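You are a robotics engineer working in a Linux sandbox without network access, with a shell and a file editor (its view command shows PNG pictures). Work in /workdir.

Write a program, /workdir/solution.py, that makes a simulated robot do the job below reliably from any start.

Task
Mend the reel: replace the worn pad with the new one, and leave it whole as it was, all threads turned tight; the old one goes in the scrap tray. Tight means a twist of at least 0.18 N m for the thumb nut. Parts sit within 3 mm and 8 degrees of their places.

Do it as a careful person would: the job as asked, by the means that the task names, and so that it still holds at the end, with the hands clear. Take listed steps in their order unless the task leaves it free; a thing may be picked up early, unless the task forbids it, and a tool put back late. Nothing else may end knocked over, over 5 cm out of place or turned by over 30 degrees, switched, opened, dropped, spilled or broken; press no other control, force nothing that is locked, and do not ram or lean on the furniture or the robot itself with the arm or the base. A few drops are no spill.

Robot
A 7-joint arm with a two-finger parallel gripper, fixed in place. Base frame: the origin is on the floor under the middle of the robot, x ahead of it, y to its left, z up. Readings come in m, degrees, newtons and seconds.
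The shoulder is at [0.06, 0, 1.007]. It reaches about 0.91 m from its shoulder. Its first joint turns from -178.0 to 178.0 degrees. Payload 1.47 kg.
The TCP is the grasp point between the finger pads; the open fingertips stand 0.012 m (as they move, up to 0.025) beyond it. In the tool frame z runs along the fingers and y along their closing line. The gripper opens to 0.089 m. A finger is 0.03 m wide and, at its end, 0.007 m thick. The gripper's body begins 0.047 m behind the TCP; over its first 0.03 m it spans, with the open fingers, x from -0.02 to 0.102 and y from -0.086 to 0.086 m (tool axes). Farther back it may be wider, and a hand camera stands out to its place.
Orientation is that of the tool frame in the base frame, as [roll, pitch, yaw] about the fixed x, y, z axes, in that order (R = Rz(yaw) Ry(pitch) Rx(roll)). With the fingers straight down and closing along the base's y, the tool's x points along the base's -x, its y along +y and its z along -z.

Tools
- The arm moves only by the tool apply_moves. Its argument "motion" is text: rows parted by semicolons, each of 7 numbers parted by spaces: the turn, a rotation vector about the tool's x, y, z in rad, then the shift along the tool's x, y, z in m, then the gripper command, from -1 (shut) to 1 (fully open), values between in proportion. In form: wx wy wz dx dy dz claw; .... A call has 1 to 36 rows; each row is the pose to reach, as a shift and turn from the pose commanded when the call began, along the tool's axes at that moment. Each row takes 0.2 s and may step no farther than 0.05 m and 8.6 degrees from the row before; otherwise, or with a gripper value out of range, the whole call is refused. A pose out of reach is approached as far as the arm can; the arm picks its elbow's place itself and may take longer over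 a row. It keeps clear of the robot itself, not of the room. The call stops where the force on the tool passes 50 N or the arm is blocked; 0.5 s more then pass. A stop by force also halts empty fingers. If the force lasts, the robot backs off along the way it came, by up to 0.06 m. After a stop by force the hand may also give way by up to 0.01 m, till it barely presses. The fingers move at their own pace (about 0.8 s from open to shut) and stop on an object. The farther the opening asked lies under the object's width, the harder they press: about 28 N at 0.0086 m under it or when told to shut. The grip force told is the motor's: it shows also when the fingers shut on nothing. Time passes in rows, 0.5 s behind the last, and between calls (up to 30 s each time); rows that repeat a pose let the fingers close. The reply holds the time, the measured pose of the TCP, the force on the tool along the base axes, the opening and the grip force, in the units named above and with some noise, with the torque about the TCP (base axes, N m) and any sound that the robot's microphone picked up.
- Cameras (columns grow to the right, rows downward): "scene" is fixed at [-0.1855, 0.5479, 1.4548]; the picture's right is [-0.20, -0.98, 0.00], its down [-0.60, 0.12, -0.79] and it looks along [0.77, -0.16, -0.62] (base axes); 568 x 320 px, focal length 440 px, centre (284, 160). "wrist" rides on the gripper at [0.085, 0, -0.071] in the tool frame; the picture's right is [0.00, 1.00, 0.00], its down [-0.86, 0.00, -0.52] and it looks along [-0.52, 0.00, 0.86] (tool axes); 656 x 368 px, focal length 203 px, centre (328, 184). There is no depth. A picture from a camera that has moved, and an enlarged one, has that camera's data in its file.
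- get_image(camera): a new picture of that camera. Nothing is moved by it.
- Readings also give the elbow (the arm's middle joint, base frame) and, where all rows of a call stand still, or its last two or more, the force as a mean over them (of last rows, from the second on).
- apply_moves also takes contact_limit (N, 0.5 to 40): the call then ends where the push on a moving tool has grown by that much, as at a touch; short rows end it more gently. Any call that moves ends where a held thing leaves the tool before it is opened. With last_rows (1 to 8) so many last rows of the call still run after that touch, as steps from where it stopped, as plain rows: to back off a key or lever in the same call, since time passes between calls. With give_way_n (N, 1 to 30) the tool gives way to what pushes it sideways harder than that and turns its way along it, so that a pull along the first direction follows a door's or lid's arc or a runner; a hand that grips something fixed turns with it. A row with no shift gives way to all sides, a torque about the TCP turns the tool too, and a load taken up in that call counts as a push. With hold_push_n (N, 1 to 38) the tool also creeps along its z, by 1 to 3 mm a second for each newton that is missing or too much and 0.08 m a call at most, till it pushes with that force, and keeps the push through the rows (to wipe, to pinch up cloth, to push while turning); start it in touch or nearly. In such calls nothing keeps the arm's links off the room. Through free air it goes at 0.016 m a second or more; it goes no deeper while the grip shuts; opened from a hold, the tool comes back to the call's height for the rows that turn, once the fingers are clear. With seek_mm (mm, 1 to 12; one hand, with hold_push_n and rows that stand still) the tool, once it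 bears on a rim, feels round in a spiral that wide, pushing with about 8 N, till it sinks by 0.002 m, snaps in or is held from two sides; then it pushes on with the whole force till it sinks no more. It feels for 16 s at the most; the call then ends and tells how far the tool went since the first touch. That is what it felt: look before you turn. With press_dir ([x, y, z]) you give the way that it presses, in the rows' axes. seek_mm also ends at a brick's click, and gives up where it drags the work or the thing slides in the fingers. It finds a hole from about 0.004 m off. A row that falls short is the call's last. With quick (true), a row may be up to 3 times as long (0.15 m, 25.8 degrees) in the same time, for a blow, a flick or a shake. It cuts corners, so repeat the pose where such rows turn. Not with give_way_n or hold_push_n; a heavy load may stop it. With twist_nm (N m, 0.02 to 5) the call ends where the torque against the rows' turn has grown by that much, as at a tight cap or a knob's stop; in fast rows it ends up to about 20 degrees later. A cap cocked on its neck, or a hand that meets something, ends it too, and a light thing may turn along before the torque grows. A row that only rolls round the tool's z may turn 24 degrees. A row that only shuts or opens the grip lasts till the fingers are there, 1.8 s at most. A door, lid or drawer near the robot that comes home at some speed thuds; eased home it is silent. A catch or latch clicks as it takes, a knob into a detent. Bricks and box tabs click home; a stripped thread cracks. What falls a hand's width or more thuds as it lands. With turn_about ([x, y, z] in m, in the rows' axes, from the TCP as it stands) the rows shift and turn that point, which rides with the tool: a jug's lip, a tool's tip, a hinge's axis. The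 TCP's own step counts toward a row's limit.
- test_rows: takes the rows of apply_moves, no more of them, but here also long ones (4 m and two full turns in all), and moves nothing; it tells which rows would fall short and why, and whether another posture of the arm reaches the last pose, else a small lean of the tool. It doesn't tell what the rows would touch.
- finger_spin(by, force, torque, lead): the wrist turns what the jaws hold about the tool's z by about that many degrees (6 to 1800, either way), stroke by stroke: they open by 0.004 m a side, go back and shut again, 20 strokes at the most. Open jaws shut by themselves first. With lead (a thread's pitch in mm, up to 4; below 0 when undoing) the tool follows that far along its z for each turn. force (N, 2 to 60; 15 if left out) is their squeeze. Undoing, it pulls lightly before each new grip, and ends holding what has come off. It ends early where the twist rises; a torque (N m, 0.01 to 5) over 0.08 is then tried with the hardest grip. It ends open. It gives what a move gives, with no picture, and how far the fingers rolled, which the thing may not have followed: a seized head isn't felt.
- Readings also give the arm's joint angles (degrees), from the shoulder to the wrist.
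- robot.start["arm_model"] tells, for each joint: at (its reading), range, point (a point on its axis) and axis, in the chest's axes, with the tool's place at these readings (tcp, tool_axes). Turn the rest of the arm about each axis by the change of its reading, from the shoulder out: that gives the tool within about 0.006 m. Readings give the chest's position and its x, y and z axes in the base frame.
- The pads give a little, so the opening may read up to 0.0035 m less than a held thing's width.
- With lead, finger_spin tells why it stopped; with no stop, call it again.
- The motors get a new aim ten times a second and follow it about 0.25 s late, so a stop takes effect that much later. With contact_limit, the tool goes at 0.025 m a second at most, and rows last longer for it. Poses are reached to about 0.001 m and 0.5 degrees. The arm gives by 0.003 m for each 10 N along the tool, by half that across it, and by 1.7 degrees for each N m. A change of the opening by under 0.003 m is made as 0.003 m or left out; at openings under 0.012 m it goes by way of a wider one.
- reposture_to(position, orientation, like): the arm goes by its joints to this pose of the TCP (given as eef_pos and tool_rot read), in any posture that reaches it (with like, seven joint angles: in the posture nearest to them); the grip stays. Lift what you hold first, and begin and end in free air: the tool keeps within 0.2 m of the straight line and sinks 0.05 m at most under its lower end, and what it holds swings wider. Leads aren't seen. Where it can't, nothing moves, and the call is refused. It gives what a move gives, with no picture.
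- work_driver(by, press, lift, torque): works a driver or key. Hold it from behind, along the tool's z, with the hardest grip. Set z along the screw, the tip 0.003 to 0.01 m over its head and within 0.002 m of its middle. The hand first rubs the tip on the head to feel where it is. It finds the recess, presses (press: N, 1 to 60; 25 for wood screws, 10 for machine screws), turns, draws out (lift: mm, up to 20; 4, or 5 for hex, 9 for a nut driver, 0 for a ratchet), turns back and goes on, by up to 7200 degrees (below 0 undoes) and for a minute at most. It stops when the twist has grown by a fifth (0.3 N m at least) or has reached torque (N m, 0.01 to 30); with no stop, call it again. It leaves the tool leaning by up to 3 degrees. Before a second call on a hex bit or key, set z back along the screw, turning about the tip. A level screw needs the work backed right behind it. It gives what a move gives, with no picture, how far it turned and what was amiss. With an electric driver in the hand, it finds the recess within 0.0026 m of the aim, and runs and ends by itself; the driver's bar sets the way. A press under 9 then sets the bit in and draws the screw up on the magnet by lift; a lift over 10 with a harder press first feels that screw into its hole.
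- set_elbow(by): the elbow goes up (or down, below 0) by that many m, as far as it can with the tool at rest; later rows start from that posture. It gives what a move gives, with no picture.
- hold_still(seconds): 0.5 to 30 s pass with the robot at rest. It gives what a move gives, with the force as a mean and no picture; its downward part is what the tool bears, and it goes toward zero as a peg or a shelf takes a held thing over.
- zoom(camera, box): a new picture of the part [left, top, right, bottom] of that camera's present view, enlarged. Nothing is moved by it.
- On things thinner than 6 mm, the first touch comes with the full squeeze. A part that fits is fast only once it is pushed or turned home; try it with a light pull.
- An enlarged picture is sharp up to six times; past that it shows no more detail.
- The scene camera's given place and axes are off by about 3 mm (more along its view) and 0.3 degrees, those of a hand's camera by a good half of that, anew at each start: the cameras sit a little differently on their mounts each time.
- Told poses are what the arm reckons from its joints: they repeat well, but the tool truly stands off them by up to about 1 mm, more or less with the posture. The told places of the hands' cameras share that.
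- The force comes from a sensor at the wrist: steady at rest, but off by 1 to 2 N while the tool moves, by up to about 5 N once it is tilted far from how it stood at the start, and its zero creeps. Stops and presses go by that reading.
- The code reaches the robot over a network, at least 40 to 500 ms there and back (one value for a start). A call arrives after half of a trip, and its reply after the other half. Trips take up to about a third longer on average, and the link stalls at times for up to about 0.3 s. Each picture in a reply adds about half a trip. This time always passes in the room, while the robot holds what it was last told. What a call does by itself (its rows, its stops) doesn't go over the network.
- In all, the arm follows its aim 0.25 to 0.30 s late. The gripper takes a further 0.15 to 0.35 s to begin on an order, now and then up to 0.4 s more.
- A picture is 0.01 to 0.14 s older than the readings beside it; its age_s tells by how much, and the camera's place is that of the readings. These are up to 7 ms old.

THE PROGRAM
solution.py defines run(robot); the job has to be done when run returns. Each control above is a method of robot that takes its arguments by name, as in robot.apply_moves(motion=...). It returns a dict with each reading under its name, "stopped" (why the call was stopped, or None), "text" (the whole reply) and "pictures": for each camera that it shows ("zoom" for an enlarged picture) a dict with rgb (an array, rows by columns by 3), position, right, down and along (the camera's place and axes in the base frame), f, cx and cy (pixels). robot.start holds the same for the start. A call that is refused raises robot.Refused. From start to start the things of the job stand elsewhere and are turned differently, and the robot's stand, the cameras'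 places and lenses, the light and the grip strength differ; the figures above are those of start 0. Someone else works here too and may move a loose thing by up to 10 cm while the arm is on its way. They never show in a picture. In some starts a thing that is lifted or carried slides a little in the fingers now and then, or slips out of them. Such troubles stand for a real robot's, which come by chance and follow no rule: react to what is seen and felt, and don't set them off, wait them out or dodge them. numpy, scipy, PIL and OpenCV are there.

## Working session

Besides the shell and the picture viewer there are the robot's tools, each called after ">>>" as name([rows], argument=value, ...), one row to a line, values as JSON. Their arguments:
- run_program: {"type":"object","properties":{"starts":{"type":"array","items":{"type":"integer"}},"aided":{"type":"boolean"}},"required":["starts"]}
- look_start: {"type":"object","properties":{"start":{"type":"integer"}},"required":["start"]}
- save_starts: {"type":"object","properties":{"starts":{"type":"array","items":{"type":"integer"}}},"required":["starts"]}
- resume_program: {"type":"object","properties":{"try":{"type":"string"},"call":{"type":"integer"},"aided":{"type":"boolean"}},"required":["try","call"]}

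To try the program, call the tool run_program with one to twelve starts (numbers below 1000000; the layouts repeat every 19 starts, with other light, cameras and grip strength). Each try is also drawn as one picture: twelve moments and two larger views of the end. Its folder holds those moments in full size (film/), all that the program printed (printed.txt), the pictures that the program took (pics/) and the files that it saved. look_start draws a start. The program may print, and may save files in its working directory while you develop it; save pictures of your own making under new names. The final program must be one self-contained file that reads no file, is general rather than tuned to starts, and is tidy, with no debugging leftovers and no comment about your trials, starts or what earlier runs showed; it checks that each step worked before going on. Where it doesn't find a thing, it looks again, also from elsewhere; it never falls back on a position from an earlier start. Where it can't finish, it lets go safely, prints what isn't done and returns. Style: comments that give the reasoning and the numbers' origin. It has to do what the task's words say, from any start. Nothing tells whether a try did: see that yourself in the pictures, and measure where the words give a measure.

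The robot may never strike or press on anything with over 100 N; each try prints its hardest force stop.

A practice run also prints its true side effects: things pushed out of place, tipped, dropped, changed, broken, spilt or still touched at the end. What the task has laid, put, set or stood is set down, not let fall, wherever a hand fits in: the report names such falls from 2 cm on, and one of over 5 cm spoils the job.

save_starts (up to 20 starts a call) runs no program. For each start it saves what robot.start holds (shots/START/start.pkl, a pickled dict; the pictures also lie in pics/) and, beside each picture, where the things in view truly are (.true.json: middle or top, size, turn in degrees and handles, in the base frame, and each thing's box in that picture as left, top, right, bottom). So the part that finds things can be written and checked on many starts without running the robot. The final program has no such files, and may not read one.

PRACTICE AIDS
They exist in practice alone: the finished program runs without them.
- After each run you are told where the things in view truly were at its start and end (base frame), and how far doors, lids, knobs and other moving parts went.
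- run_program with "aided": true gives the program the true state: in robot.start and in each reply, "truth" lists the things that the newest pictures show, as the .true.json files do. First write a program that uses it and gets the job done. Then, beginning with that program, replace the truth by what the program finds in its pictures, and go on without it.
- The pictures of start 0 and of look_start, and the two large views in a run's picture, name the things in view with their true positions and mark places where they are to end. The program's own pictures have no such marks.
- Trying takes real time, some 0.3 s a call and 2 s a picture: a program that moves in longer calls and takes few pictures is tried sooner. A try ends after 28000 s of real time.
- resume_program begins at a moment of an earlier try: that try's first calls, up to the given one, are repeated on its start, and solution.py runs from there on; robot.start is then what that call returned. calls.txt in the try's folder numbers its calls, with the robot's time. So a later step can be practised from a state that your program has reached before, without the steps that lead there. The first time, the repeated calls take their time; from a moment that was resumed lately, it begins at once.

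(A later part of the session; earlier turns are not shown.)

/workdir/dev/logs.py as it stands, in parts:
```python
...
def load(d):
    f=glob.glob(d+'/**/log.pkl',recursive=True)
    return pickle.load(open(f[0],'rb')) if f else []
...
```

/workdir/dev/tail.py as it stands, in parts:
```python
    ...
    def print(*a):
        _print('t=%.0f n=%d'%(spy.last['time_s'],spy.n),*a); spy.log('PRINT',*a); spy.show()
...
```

>>> run_program(starts=[213,300,301,302,303,304,305,306,307,308,309,310])

```text
start 213: the program ran to its end; ended at 439 s after 244 calls; force stops 0; side effects: none; picture: runs/027_start213/film.png
truly, at the start (base frame, m): reel base middle [0.298, 0.462, 0.789], turned -83.0 degrees; new pad middle [0.502, 0.437, 0.744], turned 32.0 degrees; white reel flange middle [0.298, 0.462, 0.79], turned -83.0 degrees; satin ribbon roll middle [0.298, 0.462, 0.795], turned -83.0 degrees; blue reel flange middle [0.298, 0.462, 0.816], turned -83.0 degrees; thumb nut middle [0.298, 0.462, 0.831], turned -83.0 degrees; scrap tray top [0.553, 0.248, 0.744], turned -166.0 degrees; scrap tray middle [0.553, 0.248, 0.75], turned -166.0 degrees
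truly, at the end (base frame, m): reel base middle [0.298, 0.462, 0.789], turned -83.0 degrees; white reel flange middle [0.298, 0.462, 0.79], turned -82.0 degrees; satin ribbon roll middle [0.299, 0.462, 0.795], turned -83.0 degrees; blue reel flange middle [0.298, 0.462, 0.816], turned -83.0 degrees; thumb nut middle [0.298, 0.462, 0.831], turned -49.0 degrees; worn pad middle [0.552, 0.248, 0.748], turned -177.0 degrees; scrap tray top [0.553, 0.248, 0.744], turned -166.0 degrees; leaflet middle [0.532, 0.717, 0.873], turned -35.0 degrees; scrap tray middle [0.553, 0.248, 0.75], turned -166.0 degrees; green serger cone middle [0.035, 0.7, 0.787], turned -135.0 degrees; thread mast middle [0.155, 0.82, 0.835], turned -135.0 degrees; mast block middle [0.155, 0.82, 0.76], turned -45.0 degrees
Done: the reel is whole with the new pad, the nut is tight at 0.31 N m and the worn pad is in the tray.

start 300: the program ran to its end; ended at 418 s after 254 calls; force stops 0; side effects: none; picture: runs/027_start300/film.png
truly, at the start (base frame, m): reel base middle [0.296, 0.492, 0.789], turned -17.0 degrees; new pad middle [0.368, 0.248, 0.744], turned -86.0 degrees; white reel flange middle [0.296, 0.492, 0.79], turned -17.0 degrees; satin ribbon roll middle [0.296, 0.492, 0.795], turned -17.0 degrees; blue reel flange middle [0.296, 0.492, 0.816], turned -17.0 degrees; thumb nut middle [0.296, 0.492, 0.831], turned -17.0 degrees; scrap tray top [0.486, 0.394, 0.744], turned 64.0 degrees; flower center middle [0.527, 0.004, 0.748], turned -135.0 degrees; leaf pair middle [0.583, 0.053, 0.744], turned -70.0 degrees; leaf pair middle [0.58, -0.056, 0.744], turned -35.0 degrees; pink blossom middle [0.658, 0.12, 0.744], turned -135.0 degrees; flower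 center middle [0.647, -0.018, 0.748], turned -135.0 degrees; purple blossom middle [0.711, 0.046, 0.744], turned -118.0 degrees; scrap tray middle [0.486, 0.394, 0.75], turned 64.0 degrees
truly, at the end (base frame, m): reel base middle [0.296, 0.492, 0.789], turned -17.0 degrees; white reel flange middle [0.296, 0.492, 0.79], turned -17.0 degrees; satin ribbon roll middle [0.297, 0.492, 0.795], turned -17.0 degrees; blue reel flange middle [0.295, 0.492, 0.816], turned -26.0 degrees; thumb nut middle [0.296, 0.492, 0.831], turned 7.0 degrees; worn pad middle [0.486, 0.393, 0.748], turned -66.0 degrees; scrap tray top [0.486, 0.394, 0.744], turned 64.0 degrees; scrap tray middle [0.486, 0.394, 0.75], turned 64.0 degrees; leaflet middle [0.573, 0.637, 0.873], turned -40.0 degrees; thread mast middle [0.085, 0.75, 0.835], turned -135.0 degrees; mast block middle [0.085, 0.75, 0.76], turned -45.0 degrees; green serger cone middle [-0.035, 0.629, 0.787], turned -135.0 degrees
Trying again: the blue flange slipped out of the fingers.
Done: the reel is whole with the new pad, the nut is tight at 0.35 N m and the worn pad is in the tray.

start 301: the program ran to its end; ended at 537 s after 286 calls; force stops 0; side effects: none; picture: runs/027_start301/film.png
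truly, at the start (base frame, m): reel base middle [0.175, 0.459, 0.789], turned -27.0 degrees; new pad middle [0.298, 0.345, 0.744], turned 66.0 degrees; white reel flange middle [0.175, 0.459, 0.79], turned -27.0 degrees; satin ribbon roll middle [0.175, 0.459, 0.795], turned -27.0 degrees; blue reel flange middle [0.175, 0.459, 0.816], turned -27.0 degrees; thumb nut middle [0.175, 0.459, 0.831], turned -27.0 degrees; scrap tray top [0.502, 0.294, 0.744], turned 107.0 degrees; green serger cone middle [-0.071, 0.735, 0.787], turned -135.0 degrees
truly, at the end (base frame, m): reel base middle [0.175, 0.459, 0.789], turned -26.0 degrees; white reel flange middle [0.175, 0.458, 0.79], turned -25.0 degrees; satin ribbon roll middle [0.175, 0.457, 0.795], turned -22.0 degrees; blue reel flange middle [0.175, 0.459, 0.816], turned -16.0 degrees; thumb nut middle [0.175, 0.459, 0.831], turned -117.0 degrees; worn pad middle [0.501, 0.295, 0.748], turned -69.0 degrees; scrap tray top [0.502, 0.294, 0.744], turned 107.0 degrees; leaflet middle [0.405, 0.699, 0.873], turned -35.0 degrees; green serger cone middle [-0.071, 0.735, 0.787], turned -135.0 degrees; scrap tray middle [0.502, 0.294, 0.75], turned 107.0 degrees; thread mast middle [0.049, 0.856, 0.835], turned -135.0 degrees
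Trying again: the thumb nut slipped out of the fingers.
Trying again: the thumb nut sat badly in the fingers.
Done: the reel is whole with the new pad, the nut is tight at 0.34 N m and the worn pad is in the tray.

start 302: the program ran to its end; ended at 399 s after 245 calls; force stops 0; side effects: none; picture: runs/027_start302/film.png
truly, at the start (base frame, m): reel base middle [0.414, 0.596, 0.789], turned 25.0 degrees; new pad middle [0.342, 0.423, 0.744], turned 21.0 degrees; white reel flange middle [0.414, 0.596, 0.79], turned 25.0 degrees; satin ribbon roll middle [0.414, 0.596, 0.795], turned 25.0 degrees; blue reel flange middle [0.414, 0.596, 0.816], turned 25.0 degrees; thumb nut middle [0.414, 0.596, 0.831], turned 25.0 degrees; scrap tray top [0.587, 0.469, 0.744], turned -32.0 degrees; scrap tray middle [0.587, 0.469, 0.75], turned -32.0 degrees
truly, at the end (base frame, m): reel base middle [0.414, 0.596, 0.789], turned 25.0 degrees; white reel flange middle [0.414, 0.596, 0.79], turned 24.0 degrees; satin ribbon roll middle [0.415, 0.597, 0.795], turned 23.0 degrees; blue reel flange middle [0.414, 0.596, 0.816], turned 11.0 degrees; thumb nut middle [0.414, 0.596, 0.831], turned 47.0 degrees; worn pad middle [0.586, 0.469, 0.748], turned -126.0 degrees; scrap tray top [0.587, 0.469, 0.744], turned -32.0 degrees; scrap tray middle [0.587, 0.469, 0.75], turned -32.0 degrees; leaflet middle [0.626, 0.803, 0.873], turned -51.0 degrees; thread mast middle [0.155, 0.891, 0.835], turned -135.0 degrees; mast block middle [0.155, 0.891, 0.76], turned -45.0 degrees; green serger cone middle [0.035, 0.771, 0.787], turned -135.0 degrees
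Done: the reel is whole with the new pad, the nut is tight at 0.34 N m and the worn pad is in the tray.

start 303: the program ran to its end; ended at 427 s after 260 calls; force stops 0; side effects: none; picture: runs/027_start303/film.png
truly, at the start (base frame, m): reel base middle [0.424, 0.418, 0.789], turned 1.0 degrees; new pad middle [0.487, 0.238, 0.744], turned 176.0 degrees; white reel flange middle [0.424, 0.418, 0.79], turned 1.0 degrees; blue reel flange middle [0.424, 0.418, 0.816], turned 1.0 degrees; thumb nut middle [0.424, 0.418, 0.831], turned 1.0 degrees; scrap tray top [0.606, 0.337, 0.744], turned -48.0 degrees; scrap tray middle [0.606, 0.337, 0.75], turned -48.0 degrees
truly, at the end (base frame, m): reel base middle [0.424, 0.418, 0.789], turned 1.0 degrees; white reel flange middle [0.424, 0.418, 0.79], turned 2.0 degrees; blue reel flange middle [0.424, 0.419, 0.816], turned 2.0 degrees; thumb nut middle [0.424, 0.418, 0.831], turned 36.0 degrees; worn pad middle [0.607, 0.336, 0.748], turned -161.0 degrees; scrap tray top [0.606, 0.337, 0.744], turned -48.0 degrees; scrap tray middle [0.606, 0.337, 0.75], turned -48.0 degrees; leaflet middle [0.639, 0.593, 0.873], turned -35.0 degrees; thread mast middle [0.191, 0.785, 0.835], turned -135.0 degrees
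Trying again: the worn pad slipped out of the fingers.
Done: the reel is whole with the new pad, the nut is tight at 0.32 N m and the worn pad is in the tray.

start 304: the program ran to its end; ended at 453 s after 270 calls; force stops 0; side effects: none; picture: runs/027_start304/film.png
truly, at the start (base frame, m): reel base middle [0.443, 0.56, 0.789], turned -80.0 degrees; new pad middle [0.553, 0.438, 0.744], turned 175.0 degrees; white reel flange middle [0.443, 0.56, 0.79], turned -80.0 degrees; satin ribbon roll middle [0.443, 0.56, 0.795], turned -80.0 degrees; blue reel flange middle [0.443, 0.56, 0.816], turned -80.0 degrees; thumb nut middle [0.443, 0.56, 0.831], turned -80.0 degrees; scrap tray top [0.602, 0.305, 0.744], turned -30.0 degrees; green serger cone middle [0.071, 0.665, 0.787], turned -135.0 degrees; thread mast middle [0.191, 0.785, 0.835], turned -135.0 degrees; mast block middle [0.191, 0.785, 0.76], turned -45.0 degrees; yellow serger cone middle [0.056, 0.792, 0.787], turned -135.0 degrees; cone holder middle [-0.028, 0.721, 0.76], turned -135.0 degrees
truly, at the end (base frame, m): reel base middle [0.443, 0.56, 0.789], turned -80.0 degrees; white reel flange middle [0.443, 0.561, 0.79], turned -80.0 degrees; satin ribbon roll middle [0.443, 0.561, 0.795], turned -80.0 degrees; blue reel flange middle [0.443, 0.561, 0.816], turned -79.0 degrees; thumb nut middle [0.443, 0.56, 0.831], turned -137.0 degrees; worn pad middle [0.603, 0.306, 0.748], turned 158.0 degrees; scrap tray top [0.602, 0.305, 0.744], turned -30.0 degrees; leaflet middle [0.607, 0.695, 0.873], turned -45.0 degrees; thread mast middle [0.191, 0.785, 0.835], turned -135.0 degrees; scrap tray middle [0.602, 0.305, 0.75], turned -30.0 degrees; mast block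 middle [0.191, 0.785, 0.76], turned -45.0 degrees; green serger cone middle [0.071, 0.665, 0.787], turned -135.0 degrees
Trying again: the thumb nut slipped out of the fingers.
Done: the reel is whole with the new pad, the nut is tight at 0.31 N m and the worn pad is in the tray.

start 305: the program ran to its end; ended at 418 s after 247 calls; force stops 0; side effects: none; picture: runs/027_start305/film.png
truly, at the start (base frame, m): reel base middle [0.404, 0.517, 0.789], turned -19.0 degrees; new pad middle [0.47, 0.274, 0.744], turned 122.0 degrees; white reel flange middle [0.404, 0.517, 0.79], turned -19.0 degrees; satin ribbon roll middle [0.404, 0.517, 0.795], turned -19.0 degrees; blue reel flange middle [0.404, 0.517, 0.816], turned -19.0 degrees; thumb nut middle [0.404, 0.517, 0.831], turned -19.0 degrees; scrap tray top [0.552, 0.365, 0.744], turned 147.0 degrees; scrap tray middle [0.552, 0.365, 0.75], turned 147.0 degrees
truly, at the end (base frame, m): reel base middle [0.404, 0.517, 0.789], turned -19.0 degrees; white reel flange middle [0.404, 0.518, 0.79], turned -20.0 degrees; satin ribbon roll middle [0.405, 0.518, 0.795], turned -16.0 degrees; blue reel flange middle [0.404, 0.517, 0.816], turned -20.0 degrees; thumb nut middle [0.404, 0.517, 0.831], turned -3.0 degrees; worn pad middle [0.551, 0.365, 0.748], turned -146.0 degrees; scrap tray top [0.552, 0.365, 0.744], turned 147.0 degrees; scrap tray middle [0.552, 0.365, 0.75], turned 147.0 degrees; leaflet middle [0.637, 0.677, 0.873], turned -29.0 degrees; thread mast middle [0.191, 0.785, 0.835], turned -135.0 degrees; mast block middle [0.191, 0.785, 0.76], turned -45.0 degrees; green serger cone middle [0.071, 0.665, 0.787], turned -135.0 degrees
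Done: the reel is whole with the new pad, the nut is tight at 0.33 N m and the worn pad is in the tray.

start 306: the program ran to its end; ended at 421 s after 252 calls; force stops 0; side effects: none; picture: runs/027_start306/film.png
truly, at the start (base frame, m): reel base middle [0.436, 0.534, 0.789], turned -52.0 degrees; new pad middle [0.243, 0.553, 0.744], turned 88.0 degrees; white reel flange middle [0.436, 0.534, 0.79], turned -52.0 degrees; satin ribbon roll middle [0.436, 0.534, 0.795], turned -52.0 degrees; blue reel flange middle [0.436, 0.534, 0.816], turned -52.0 degrees; thumb nut middle [0.436, 0.534, 0.831], turned -52.0 degrees; scrap tray top [0.444, 0.283, 0.744], turned 116.0 degrees
truly, at the end (base frame, m): reel base middle [0.436, 0.534, 0.789], turned -52.0 degrees; white reel flange middle [0.436, 0.535, 0.79], turned -41.0 degrees; satin ribbon roll middle [0.437, 0.535, 0.795], turned -52.0 degrees; blue reel flange middle [0.436, 0.535, 0.816], turned -52.0 degrees; thumb nut middle [0.436, 0.534, 0.831], turned -28.0 degrees; worn pad middle [0.448, 0.286, 0.748], turned -78.0 degrees; scrap tray top [0.444, 0.283, 0.744], turned 116.0 degrees; leaflet middle [0.506, 0.76, 0.873], turned -40.0 degrees; scrap tray middle [0.444, 0.283, 0.75], turned 116.0 degrees; pink blossom middle [0.658, 0.262, 0.744], turned -135.0 degrees; leaf pair middle [0.583, 0.195, 0.744], turned -70.0 degrees; flower center middle [0.527, 0.145, 0.748], turned -135.0 degrees
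Done: the reel is whole with the new pad, the nut is tight at 0.31 N m and the worn pad is in the tray.

start 307: the program ran to its end; ended at 424 s after 254 calls; force stops 0; side effects: none; picture: runs/027_start307/film.png
truly, at the start (base frame, m): reel base middle [0.337, 0.45, 0.789], turned -46.0 degrees; new pad middle [0.413, 0.326, 0.744], turned -116.0 degrees; white reel flange middle [0.337, 0.45, 0.79], turned -46.0 degrees; satin ribbon roll middle [0.337, 0.45, 0.795], turned -46.0 degrees; blue reel flange middle [0.337, 0.45, 0.816], turned -46.0 degrees; thumb nut middle [0.337, 0.45, 0.831], turned -46.0 degrees; scrap tray top [0.485, 0.228, 0.744], turned -28.0 degrees; flower center middle [0.527, 0.004, 0.748], turned -135.0 degrees; scrap tray middle [0.485, 0.228, 0.75], turned -28.0 degrees; leaf pair middle [0.583, 0.053, 0.744], turned -70.0 degrees; leaf pair middle [0.58, -0.056, 0.744], turned -35.0 degrees
truly, at the end (base frame, m): reel base middle [0.337, 0.45, 0.789], turned -46.0 degrees; white reel flange middle [0.337, 0.45, 0.79], turned -44.0 degrees; blue reel flange middle [0.337, 0.45, 0.816], turned -45.0 degrees; thumb nut middle [0.337, 0.45, 0.831], turned -10.0 degrees; worn pad middle [0.485, 0.227, 0.748], turned -174.0 degrees; scrap tray top [0.485, 0.228, 0.744], turned -28.0 degrees; leaflet middle [0.535, 0.533, 0.873], turned -40.0 degrees; scrap tray middle [0.485, 0.228, 0.75], turned -28.0 degrees; thread mast middle [0.085, 0.75, 0.835], turned -135.0 degrees; mast block middle [0.085, 0.75, 0.76], turned -45.0 degrees; green serger cone middle [-0.035, 0.629, 0.787], turned -135.0 degrees
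Done: the reel is whole with the new pad, the nut is tight at 0.35 N m and the worn pad is in the tray.

start 308: the program ran to its end; ended at 414 s after 258 calls; force stops 0; side effects: none; picture: runs/027_start308/film.png
truly, at the start (base frame, m): reel base middle [0.298, 0.462, 0.789], turned -83.0 degrees; new pad middle [0.502, 0.437, 0.744], turned 32.0 degrees; white reel flange middle [0.298, 0.462, 0.79], turned -83.0 degrees; blue reel flange middle [0.298, 0.462, 0.816], turned -83.0 degrees; thumb nut middle [0.298, 0.462, 0.831], turned -83.0 degrees; scrap tray top [0.553, 0.248, 0.744], turned -166.0 degrees; green serger cone middle [0.035, 0.7, 0.787], turned -135.0 degrees
truly, at the end (base frame, m): reel base middle [0.298, 0.462, 0.789], turned -83.0 degrees; white reel flange middle [0.298, 0.462, 0.79], turned -76.0 degrees; blue reel flange middle [0.298, 0.462, 0.816], turned -87.0 degrees; thumb nut middle [0.298, 0.462, 0.831], turned -40.0 degrees; worn pad middle [0.552, 0.248, 0.748], turned -177.0 degrees; scrap tray top [0.553, 0.249, 0.744], turned -166.0 degrees; leaflet middle [0.532, 0.717, 0.873], turned -35.0 degrees; scrap tray middle [0.553, 0.249, 0.75], turned -166.0 degrees; green serger cone middle [0.035, 0.7, 0.787], turned -135.0 degrees; mast block middle [0.155, 0.82, 0.76], turned -45.0 degrees
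Done: the reel is whole with the new pad, the nut is tight at 0.36 N m and the worn pad is in the tray.

start 309: the program ran to its end; ended at 427 s after 262 calls; force stops 0; side effects: none; picture: runs/027_start309/film.png
truly, at the start (base frame, m): reel base middle [0.329, 0.589, 0.789], turned -45.0 degrees; new pad middle [0.541, 0.473, 0.744], turned -23.0 degrees; white reel flange middle [0.329, 0.589, 0.79], turned -45.0 degrees; satin ribbon roll middle [0.329, 0.589, 0.795], turned -45.0 degrees; blue reel flange middle [0.329, 0.589, 0.816], turned -45.0 degrees; thumb nut middle [0.329, 0.589, 0.831], turned -45.0 degrees; scrap tray top [0.5, 0.28, 0.744], turned 80.0 degrees; scrap tray middle [0.5, 0.28, 0.75], turned 80.0 degrees; flower center middle [0.598, 0.145, 0.748], turned -135.0 degrees
truly, at the end (base frame, m): reel base middle [0.329, 0.589, 0.789], turned -45.0 degrees; white reel flange middle [0.33, 0.59, 0.79], turned -45.0 degrees; blue reel flange middle [0.329, 0.59, 0.816], turned -46.0 degrees; thumb nut middle [0.329, 0.589, 0.831], turned -19.0 degrees; worn pad middle [0.5, 0.279, 0.748], turned -81.0 degrees; scrap tray top [0.5, 0.28, 0.744], turned 80.0 degrees; leaflet middle [0.619, 0.705, 0.873], turned -38.0 degrees; thread mast middle [0.156, 0.891, 0.835], turned -135.0 degrees; green serger cone middle [0.035, 0.771, 0.787], turned -135.0 degrees; mast block middle [0.156, 0.891, 0.76], turned -45.0 degrees; scrap tray middle [0.5, 0.28, 0.75], turned 80.0 degrees
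Done: the reel is whole with the new pad, the nut is tight at 0.31 N m and the worn pad is in the tray.

start 310: the program ran to its end; ended at 416 s after 247 calls; force stops 0; side effects: none; picture: runs/027_start310/film.png
truly, at the start (base frame, m): reel base middle [0.421, 0.413, 0.789], turned -45.0 degrees; new pad middle [0.551, 0.174, 0.744], turned 72.0 degrees; white reel flange middle [0.421, 0.413, 0.79], turned -45.0 degrees; satin ribbon roll middle [0.421, 0.413, 0.795], turned -45.0 degrees; blue reel flange middle [0.421, 0.413, 0.816], turned -45.0 degrees; thumb nut middle [0.421, 0.413, 0.831], turned -45.0 degrees; scrap tray top [0.608, 0.304, 0.744], turned -44.0 degrees; green serger cone middle [0.071, 0.665, 0.787], turned -135.0 degrees; thread mast middle [0.191, 0.785, 0.835], turned -135.0 degrees; cone holder middle [-0.028, 0.721, 0.76], turned -135.0 degrees; yellow serger cone middle [0.057, 0.792, 0.787], turned -135.0 degrees; mast block middle [0.191, 0.785, 0.76], turned -45.0 degrees
truly, at the end (base frame, m): reel base middle [0.421, 0.413, 0.789], turned -45.0 degrees; white reel flange middle [0.422, 0.413, 0.79], turned -43.0 degrees; satin ribbon roll middle [0.422, 0.413, 0.795], turned -45.0 degrees; blue reel flange middle [0.422, 0.413, 0.816], turned -43.0 degrees; thumb nut middle [0.421, 0.413, 0.831], turned -9.0 degrees; worn pad middle [0.609, 0.303, 0.748], turned -3.0 degrees; scrap tray top [0.609, 0.304, 0.744], turned -44.0 degrees; scrap tray middle [0.609, 0.304, 0.75], turned -44.0 degrees; leaflet middle [0.638, 0.623, 0.873], turned -40.0 degrees; thread mast middle [0.191, 0.785, 0.835], turned -135.0 degrees
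Done: the reel is whole with the new pad, the nut is tight at 0.32 N m and the worn pad is in the tray.
```

```bash
cd /workdir && cat dev/ends.py; python dev/ends.py 027
```

```text
import sys,glob,json; from PIL import Image, ImageDraw
ds=sorted(glob.glob('runs/%s_*'%sys.argv[1])); W,H=328,184
S=Image.new('RGB',(4*W,((len(ds)+3)//4)*H))
for i,d in enumerate(ds):
    f=sorted(glob.glob(d+'/pics/*_zoom.png'),key=lambda s:int(s.split('/')[-1].split('_')[0]))[-1]
    im=Image.open(f).convert('RGB').resize((W,H),Image.LANCZOS); ImageDraw.Draw(im).text((3,3),d[-8:],fill=(255,255,0)); S.paste(im,(i%4*W,i//4*H))
S.save('m1.png')
```

View /workdir/m1.png

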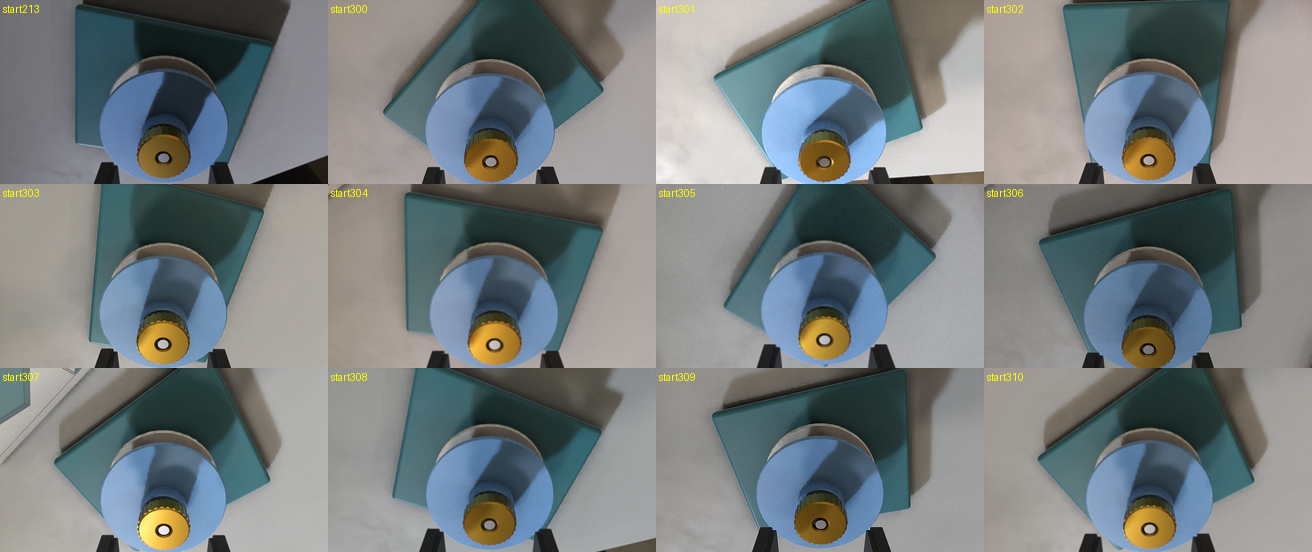

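View /workdir/runs/027_start301/film.png

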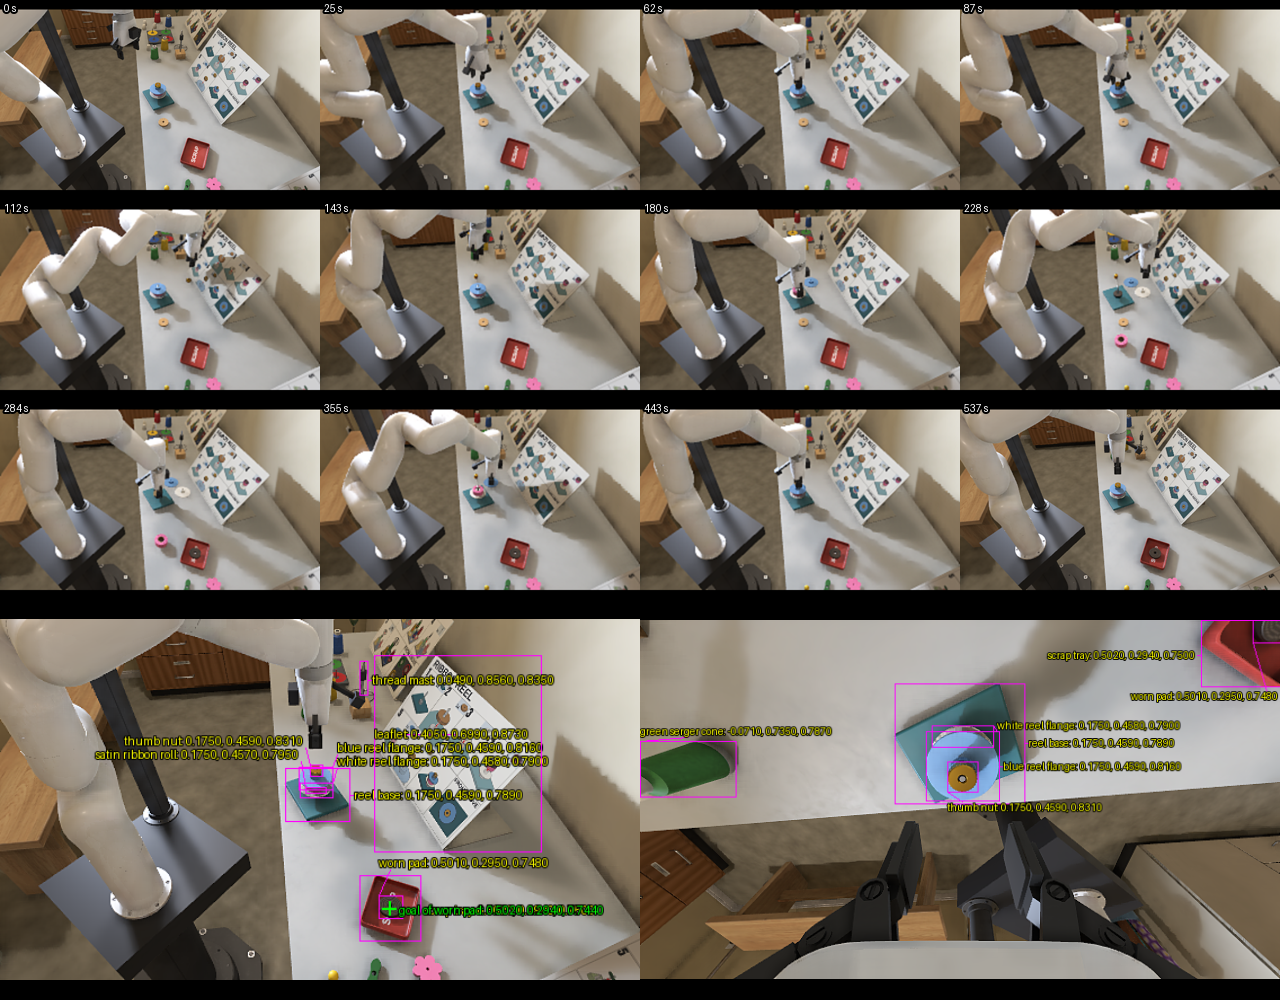

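>>> run_program(starts=[311,312,313,314,315,316,317,318])

```text
start 311: the program ran to its end; ended at 475 s after 239 calls; force stops 0; side effects: none; picture: runs/028_start311/film.png
truly, at the start (base frame, m): reel base middle [0.174, 0.567, 0.789], turned -15.0 degrees; new pad middle [0.382, 0.456, 0.744], turned -85.0 degrees; white reel flange middle [0.174, 0.567, 0.79], turned -15.0 degrees; satin ribbon roll middle [0.174, 0.567, 0.795], turned -15.0 degrees; blue reel flange middle [0.174, 0.567, 0.816], turned -15.0 degrees; thumb nut middle [0.174, 0.567, 0.831], turned -15.0 degrees; scrap tray top [0.439, 0.286, 0.744], turned -65.0 degrees; green serger cone middle [-0.106, 0.7, 0.787], turned -135.0 degrees
truly, at the end (base frame, m): reel base middle [0.174, 0.567, 0.789], turned -15.0 degrees; white reel flange middle [0.174, 0.567, 0.79], turned -14.0 degrees; satin ribbon roll middle [0.173, 0.567, 0.795], turned -16.0 degrees; blue reel flange middle [0.174, 0.567, 0.816], turned -13.0 degrees; thumb nut middle [0.174, 0.567, 0.831], turned 21.0 degrees; worn pad middle [0.439, 0.287, 0.748], turned -64.0 degrees; scrap tray top [0.439, 0.286, 0.744], turned -65.0 degrees; leaflet middle [0.437, 0.632, 0.873], turned -46.0 degrees; thread mast middle [0.014, 0.82, 0.835], turned -135.0 degrees; green serger cone middle [-0.106, 0.7, 0.787], turned -135.0 degrees; mast block middle [0.014, 0.82, 0.76], turned -45.0 degrees; yellow serger cone middle [-0.12, 0.827, 0.787], turned -135.0 degrees; scrap tray middle [0.439, 0.286, 0.75], turned -65.0 degrees
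Done: the reel is whole with the new pad, the nut is tight at 0.34 N m and the worn pad is in the tray.

start 312: the program ran to its end; ended at 402 s after 242 calls; force stops 0; side effects: none; picture: runs/028_start312/film.png
truly, at the start (base frame, m): reel base middle [0.342, 0.54, 0.789], turned -27.0 degrees; new pad middle [0.408, 0.364, 0.744], turned -92.0 degrees; white reel flange middle [0.342, 0.54, 0.79], turned -27.0 degrees; satin ribbon roll middle [0.342, 0.54, 0.795], turned -27.0 degrees; blue reel flange middle [0.342, 0.54, 0.816], turned -27.0 degrees; thumb nut middle [0.342, 0.54, 0.831], turned -27.0 degrees; scrap tray top [0.552, 0.289, 0.744], turned -35.0 degrees
truly, at the end (base frame, m): reel base middle [0.342, 0.54, 0.789], turned -27.0 degrees; white reel flange middle [0.342, 0.54, 0.79], turned -27.0 degrees; blue reel flange middle [0.343, 0.54, 0.816], turned -28.0 degrees; thumb nut middle [0.342, 0.54, 0.831], turned 6.0 degrees; worn pad middle [0.551, 0.288, 0.748], turned -166.0 degrees; scrap tray top [0.552, 0.289, 0.744], turned -35.0 degrees; leaflet middle [0.55, 0.664, 0.873], turned -38.0 degrees; thread mast middle [0.156, 0.82, 0.835], turned -135.0 degrees; green serger cone middle [0.035, 0.7, 0.787], turned -135.0 degrees; scrap tray middle [0.552, 0.289, 0.75], turned -35.0 degrees; mast block middle [0.156, 0.82, 0.76], turned -45.0 degrees
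Done: the reel is whole with the new pad, the nut is tight at 0.31 N m and the worn pad is in the tray.

start 313: the program ran to its end; ended at 464 s after 251 calls; force stops 0; side effects: none; picture: runs/028_start313/film.png
truly, at the start (base frame, m): reel base middle [0.236, 0.422, 0.789], turned -107.0 degrees; new pad middle [0.469, 0.107, 0.744], turned 97.0 degrees; white reel flange middle [0.236, 0.422, 0.79], turned -107.0 degrees; blue reel flange middle [0.236, 0.422, 0.816], turned -107.0 degrees; thumb nut middle [0.236, 0.422, 0.831], turned -107.0 degrees; scrap tray top [0.474, 0.294, 0.744], turned 2.0 degrees; green serger cone middle [-0.035, 0.629, 0.787], turned -135.0 degrees; thread mast middle [0.085, 0.75, 0.835], turned -135.0 degrees
truly, at the end (base frame, m): reel base middle [0.236, 0.421, 0.789], turned -107.0 degrees; white reel flange middle [0.236, 0.422, 0.79], turned -109.0 degrees; blue reel flange middle [0.236, 0.422, 0.816], turned -111.0 degrees; thumb nut middle [0.236, 0.421, 0.831], turned -83.0 degrees; worn pad middle [0.473, 0.294, 0.748], turned 143.0 degrees; scrap tray top [0.474, 0.294, 0.744], turned 2.0 degrees; scrap tray middle [0.474, 0.294, 0.75], turned 2.0 degrees; thread mast middle [0.085, 0.75, 0.835], turned -135.0 degrees; leaflet middle [0.518, 0.651, 0.873], turned -49.0 degrees; green serger cone middle [-0.035, 0.629, 0.787], turned -135.0 degrees; mast block middle [0.085, 0.75, 0.76], turned -45.0 degrees
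Done: the reel is whole with the new pad, the nut is tight at 0.32 N m and the worn pad is in the tray.

start 314: the program ran to its end; ended at 463 s after 245 calls; force stops 0; side effects: none; picture: runs/028_start314/film.png
truly, at the start (base frame, m): reel base middle [0.297, 0.518, 0.789], turned -40.0 degrees; new pad middle [0.45, 0.296, 0.744], turned 82.0 degrees; white reel flange middle [0.297, 0.518, 0.79], turned -40.0 degrees; satin ribbon roll middle [0.297, 0.518, 0.795], turned -40.0 degrees; blue reel flange middle [0.297, 0.518, 0.816], turned -40.0 degrees; thumb nut middle [0.297, 0.518, 0.831], turned -40.0 degrees; scrap tray top [0.52, 0.439, 0.744], turned -137.0 degrees; flower center middle [0.597, 0.145, 0.748], turned -135.0 degrees; leaf pair middle [0.651, 0.085, 0.744], turned -35.0 degrees; leaf pair middle [0.654, 0.195, 0.744], turned -70.0 degrees
truly, at the end (base frame, m): reel base middle [0.297, 0.518, 0.789], turned -40.0 degrees; white reel flange middle [0.297, 0.518, 0.79], turned -31.0 degrees; blue reel flange middle [0.297, 0.518, 0.816], turned -39.0 degrees; thumb nut middle [0.297, 0.518, 0.831], turned -7.0 degrees; scrap tray middle [0.52, 0.439, 0.75], turned -137.0 degrees; leaflet middle [0.583, 0.757, 0.873], turned -53.0 degrees; green serger cone middle [0.035, 0.771, 0.787], turned -135.0 degrees; thread mast middle [0.155, 0.891, 0.835], turned -135.0 degrees; mast block middle [0.155, 0.891, 0.76], turned -45.0 degrees
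Done: the reel is whole with the new pad, the nut is tight at 0.34 N m and the worn pad is in the tray.

start 315: the program ran to its end; ended at 444 s after 239 calls; force stops 0; side effects: none; picture: runs/028_start315/film.png
truly, at the start (base frame, m): reel base middle [0.525, 0.5, 0.789], turned -60.0 degrees; new pad middle [0.484, 0.186, 0.744], turned 109.0 degrees; white reel flange middle [0.525, 0.5, 0.79], turned -60.0 degrees; satin ribbon roll middle [0.525, 0.5, 0.795], turned -60.0 degrees; blue reel flange middle [0.525, 0.5, 0.816], turned -60.0 degrees; thumb nut middle [0.525, 0.5, 0.831], turned -60.0 degrees; scrap tray top [0.629, 0.328, 0.744], turned 155.0 degrees; scrap tray middle [0.629, 0.328, 0.75], turned 155.0 degrees
truly, at the end (base frame, m): reel base middle [0.525, 0.5, 0.789], turned -60.0 degrees; white reel flange middle [0.526, 0.5, 0.79], turned -60.0 degrees; satin ribbon roll middle [0.527, 0.5, 0.795], turned -59.0 degrees; blue reel flange middle [0.526, 0.501, 0.816], turned -60.0 degrees; thumb nut middle [0.525, 0.5, 0.831], turned -27.0 degrees; worn pad middle [0.629, 0.328, 0.748], turned -169.0 degrees; scrap tray top [0.629, 0.328, 0.744], turned 155.0 degrees; leaflet middle [0.703, 0.654, 0.873], turned -45.0 degrees; scrap tray middle [0.629, 0.328, 0.75], turned 155.0 degrees; thread mast middle [0.226, 0.75, 0.835], turned -135.0 degrees; mast block middle [0.226, 0.75, 0.76], turned -45.0 degrees
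Done: the reel is whole with the new pad, the nut is tight at 0.33 N m and the worn pad is in the tray.

start 316: the program ran to its end; ended at 634 s after 318 calls; force stops 0; side effects: none; picture: runs/028_start316/film.png
truly, at the start (base frame, m): reel base middle [0.344, 0.293, 0.789], turned -109.0 degrees; new pad middle [0.385, 0.135, 0.744], turned -138.0 degrees; white reel flange middle [0.344, 0.293, 0.79], turned -109.0 degrees; satin ribbon roll middle [0.344, 0.293, 0.795], turned -109.0 degrees; blue reel flange middle [0.344, 0.293, 0.816], turned -109.0 degrees; thumb nut middle [0.344, 0.293, 0.831], turned -109.0 degrees; scrap tray top [0.59, 0.234, 0.744], turned -41.0 degrees; thread mast middle [0.12, 0.714, 0.835], turned -135.0 degrees; green serger cone middle [0.0, 0.594, 0.787], turned -135.0 degrees; mast block middle [0.12, 0.714, 0.76], turned -45.0 degrees; leaflet middle [0.614, 0.535, 0.873], turned -49.0 degrees
truly, at the end (base frame, m): reel base middle [0.344, 0.294, 0.789], turned -109.0 degrees; white reel flange middle [0.343, 0.294, 0.79], turned -125.0 degrees; satin ribbon roll middle [0.343, 0.294, 0.795], turned -136.0 degrees; blue reel flange middle [0.344, 0.294, 0.816], turned -44.0 degrees; thumb nut middle [0.344, 0.294, 0.831], turned -76.0 degrees; worn pad middle [0.59, 0.234, 0.748], turned -11.0 degrees; scrap tray top [0.59, 0.234, 0.744], turned -41.0 degrees; scrap tray middle [0.59, 0.234, 0.75], turned -41.0 degrees; leaflet middle [0.614, 0.535, 0.873], turned -49.0 degrees
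Trying again: the worn pad slipped out of the fingers.
Trying again: the fingers landed on something at the worn pad.
Trying again: the blue flange slipped out of the fingers.
Trying again: the blue flange sat badly in the fingers.
Done: the reel is whole with the new pad, the nut is tight at 0.35 N m and the worn pad is in the tray.

start 317: the program ran to its end; ended at 425 s after 270 calls; force stops 0; side effects: none; picture: runs/028_start317/film.png
truly, at the start (base frame, m): reel base middle [0.507, 0.503, 0.789], turned -63.0 degrees; new pad middle [0.669, 0.216, 0.744], turned -130.0 degrees; white reel flange middle [0.507, 0.503, 0.79], turned -63.0 degrees; satin ribbon roll middle [0.507, 0.503, 0.795], turned -63.0 degrees; blue reel flange middle [0.507, 0.503, 0.816], turned -63.0 degrees; thumb nut middle [0.507, 0.503, 0.831], turned -63.0 degrees; scrap tray top [0.666, 0.394, 0.744], turned -50.0 degrees; green serger cone middle [0.141, 0.665, 0.787], turned -135.0 degrees
truly, at the end (base frame, m): reel base middle [0.507, 0.503, 0.789], turned -63.0 degrees; white reel flange middle [0.508, 0.503, 0.79], turned -61.0 degrees; blue reel flange middle [0.507, 0.503, 0.816], turned -63.0 degrees; thumb nut middle [0.507, 0.503, 0.831], turned -29.0 degrees; worn pad middle [0.665, 0.394, 0.748], turned -79.0 degrees; scrap tray top [0.666, 0.394, 0.744], turned -50.0 degrees; leaflet middle [0.616, 0.724, 0.873], turned -53.0 degrees; scrap tray middle [0.666, 0.394, 0.75], turned -50.0 degrees; thread mast middle [0.261, 0.785, 0.835], turned -135.0 degrees; mast block middle [0.261, 0.785, 0.76], turned -45.0 degrees; green serger cone middle [0.141, 0.665, 0.787], turned -135.0 degrees
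Trying again: the white flange slipped out of the fingers.
Done: the reel is whole with the new pad, the nut is tight at 0.31 N m and the worn pad is in the tray.

start 318: the program ran to its end; ended at 430 s after 260 calls; force stops 0; side effects: none; picture: runs/028_start318/film.png
truly, at the start (base frame, m): reel base middle [0.23, 0.472, 0.789], turned -57.0 degrees; new pad middle [0.335, 0.373, 0.744], turned 117.0 degrees; white reel flange middle [0.23, 0.472, 0.79], turned -57.0 degrees; satin ribbon roll middle [0.23, 0.472, 0.795], turned -57.0 degrees; blue reel flange middle [0.23, 0.472, 0.816], turned -57.0 degrees; thumb nut middle [0.23, 0.472, 0.831], turned -57.0 degrees; scrap tray top [0.483, 0.303, 0.744], turned -6.0 degrees; flower center middle [0.527, 0.074, 0.748], turned -135.0 degrees; leaf pair middle [0.583, 0.124, 0.744], turned -70.0 degrees; scrap tray middle [0.483, 0.303, 0.75], turned -6.0 degrees; leaf pair middle [0.58, 0.014, 0.744], turned -35.0 degrees; flower center middle [0.647, 0.053, 0.748], turned -135.0 degrees; pink blossom middle [0.658, 0.191, 0.744], turned -135.0 degrees; purple blossom middle [0.711, 0.117, 0.744], turned -118.0 degrees
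truly, at the end (base frame, m): reel base middle [0.23, 0.472, 0.789], turned -57.0 degrees; white reel flange middle [0.23, 0.472, 0.79], turned -59.0 degrees; satin ribbon roll middle [0.23, 0.472, 0.795], turned -57.0 degrees; blue reel flange middle [0.23, 0.472, 0.816], turned -63.0 degrees; thumb nut middle [0.23, 0.472, 0.831], turned -33.0 degrees; worn pad middle [0.482, 0.303, 0.748], turned -174.0 degrees; scrap tray top [0.483, 0.303, 0.744], turned -6.0 degrees; leaflet middle [0.443, 0.739, 0.873], turned -29.0 degrees; scrap tray middle [0.483, 0.303, 0.75], turned -6.0 degrees; green serger cone middle [-0.035, 0.7, 0.787], turned -135.0 degrees; thread mast middle [0.085, 0.82, 0.835], turned -135.0 degrees; mast block middle [0.085, 0.82, 0.76], turned -45.0 degrees
Done: the reel is whole with the new pad, the nut is tight at 0.37 N m and the worn pad is in the tray.
```

View /workdir/runs/028_start314/film.png

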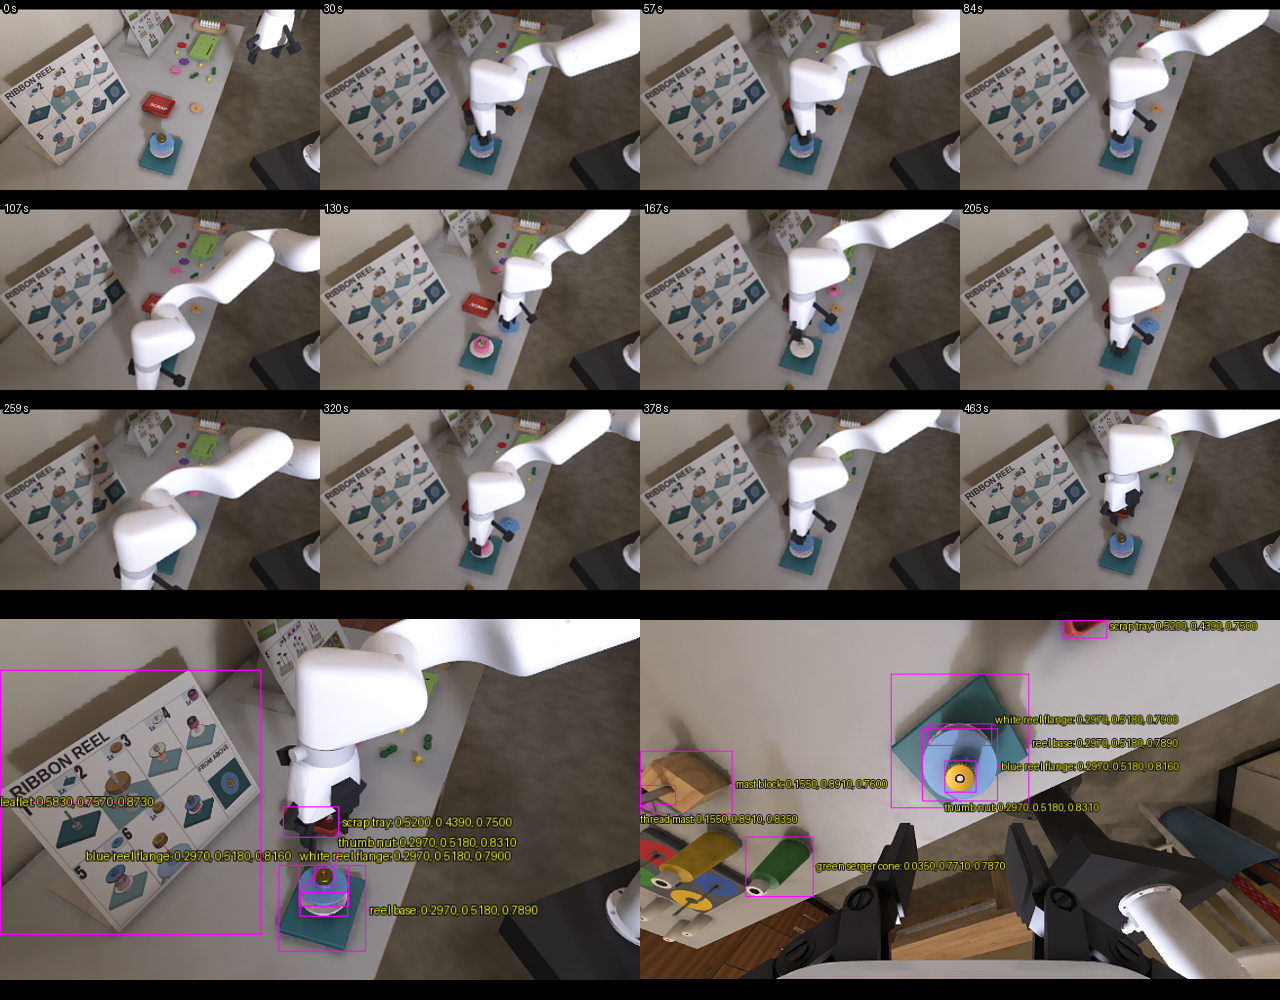

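View /workdir/runs/028_start316/film.png

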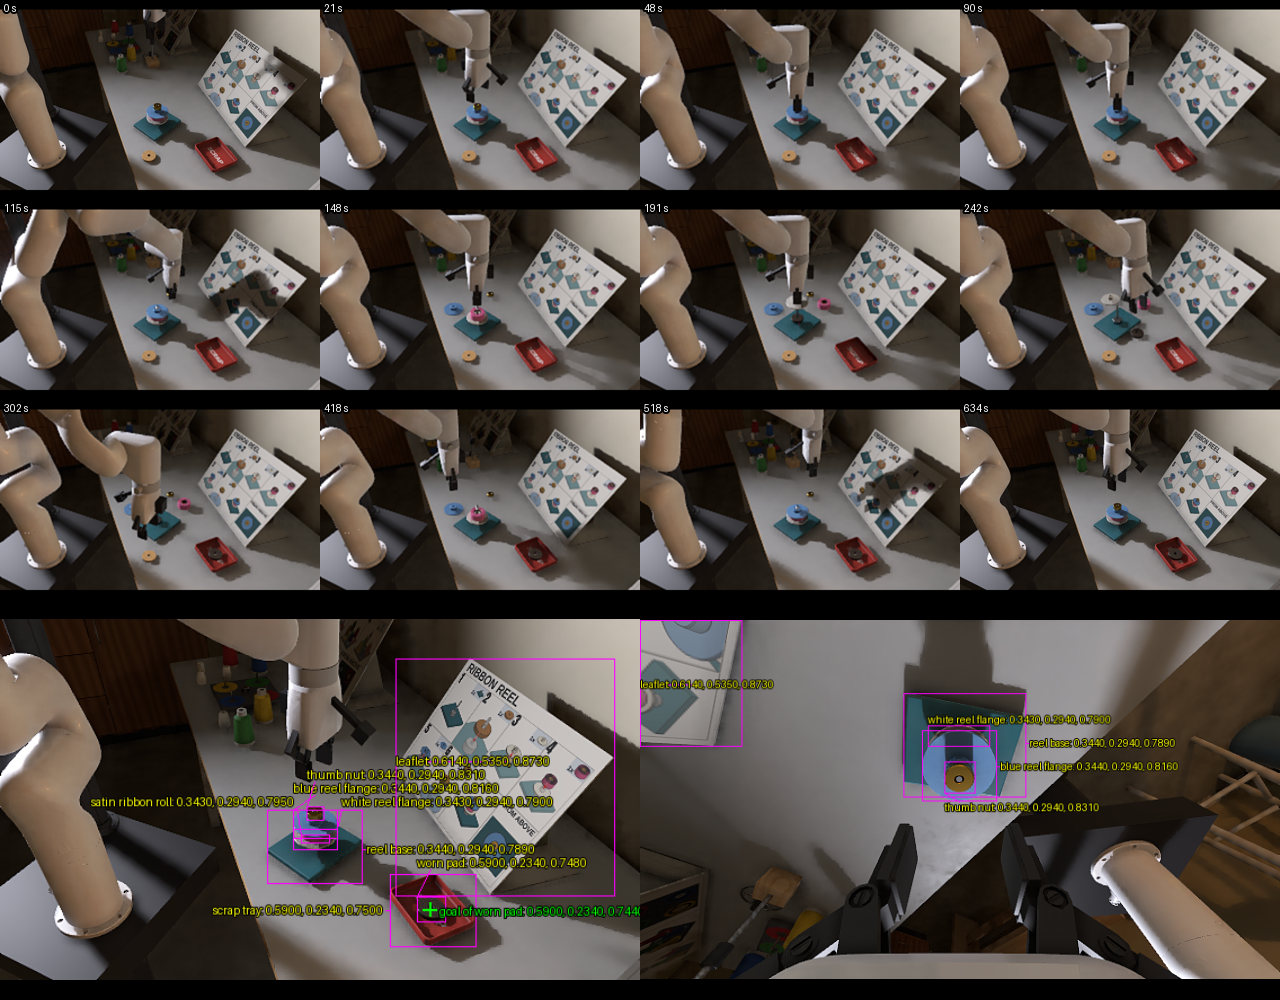

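```bash
cd /workdir && python dev/ends.py 028 && md5sum solution.py runs/028_start318/solution.py runs/027_start300/solution.py && grep -nE "open\(|pickle|truth|imwrite|\.save\(" solution.py; grep -n "print(" solution.py; cat runs/02[78]_*/printed.txt | grep -v '^Done' | sort | uniq -c; grep -l slipped runs/02[78]_*/printed.txt | wc -l; grep -ho 'at 0\.[0-9]*' runs/02[78]_*/printed.txt | sort | uniq -c
```

```text
8d22c605b5ca549a80245cd127454a57  solution.py
8d22c605b5ca549a80245cd127454a57  runs/028_start318/solution.py
8d22c605b5ca549a80245cd127454a57  runs/027_start300/solution.py
1412:                print('Trying again: %s.' % trouble)
1446:        print('Done: the reel is whole with the new pad, the nut is tight at %.2f N m and the worn pad is in the tray.'
1449:        print('Stopped, as %s.  Not done: %s.' % (trouble, '; '.join(step[0] for step in steps)))
      1 Trying again: the blue flange sat badly in the fingers.
      2 Trying again: the blue flange slipped out of the fingers.
      1 Trying again: the fingers landed on something at the worn pad.
      1 Trying again: the thumb nut sat badly in the fingers.
      2 Trying again: the thumb nut slipped out of the fingers.
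      1 Trying again: the white flange slipped out of the fingers.
      2 Trying again: the worn pad slipped out of the fingers.
6
      6 at 0.31
      3 at 0.32
      2 at 0.33
      4 at 0.34
      3 at 0.35
      1 at 0.36
      1 at 0.37
```

View /workdir/m1.png

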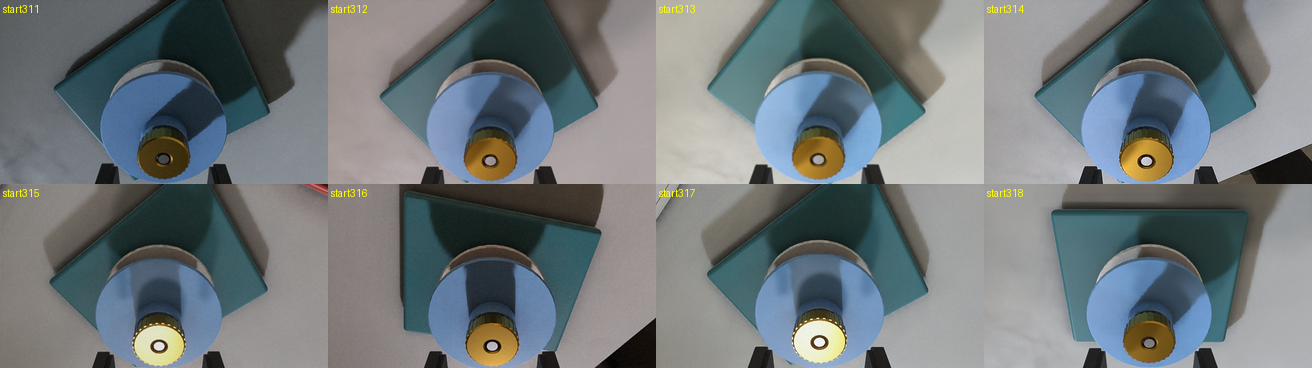

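```bash
cd /workdir && python - <<'E'
import glob,json,cv2,numpy as np
ims=[]
for f in sorted(glob.glob('runs/028_start314/pics/*_zoom.json')):
    j=json.load(open(f))
    if np.hypot(j['position'][0]-0.52,j['position'][1]-0.439)<0.10:
        im=cv2.resize(cv2.imread(f[:-5]+'.png'),(437,245)); cv2.putText(im,f[-13:-5],(3,15),0,0.5,(0,255,255),1); ims.append(im)
print(len(ims)); cv2.imwrite('m2.png',np.hstack(ims[-3:]))
E
```

```text
4
```

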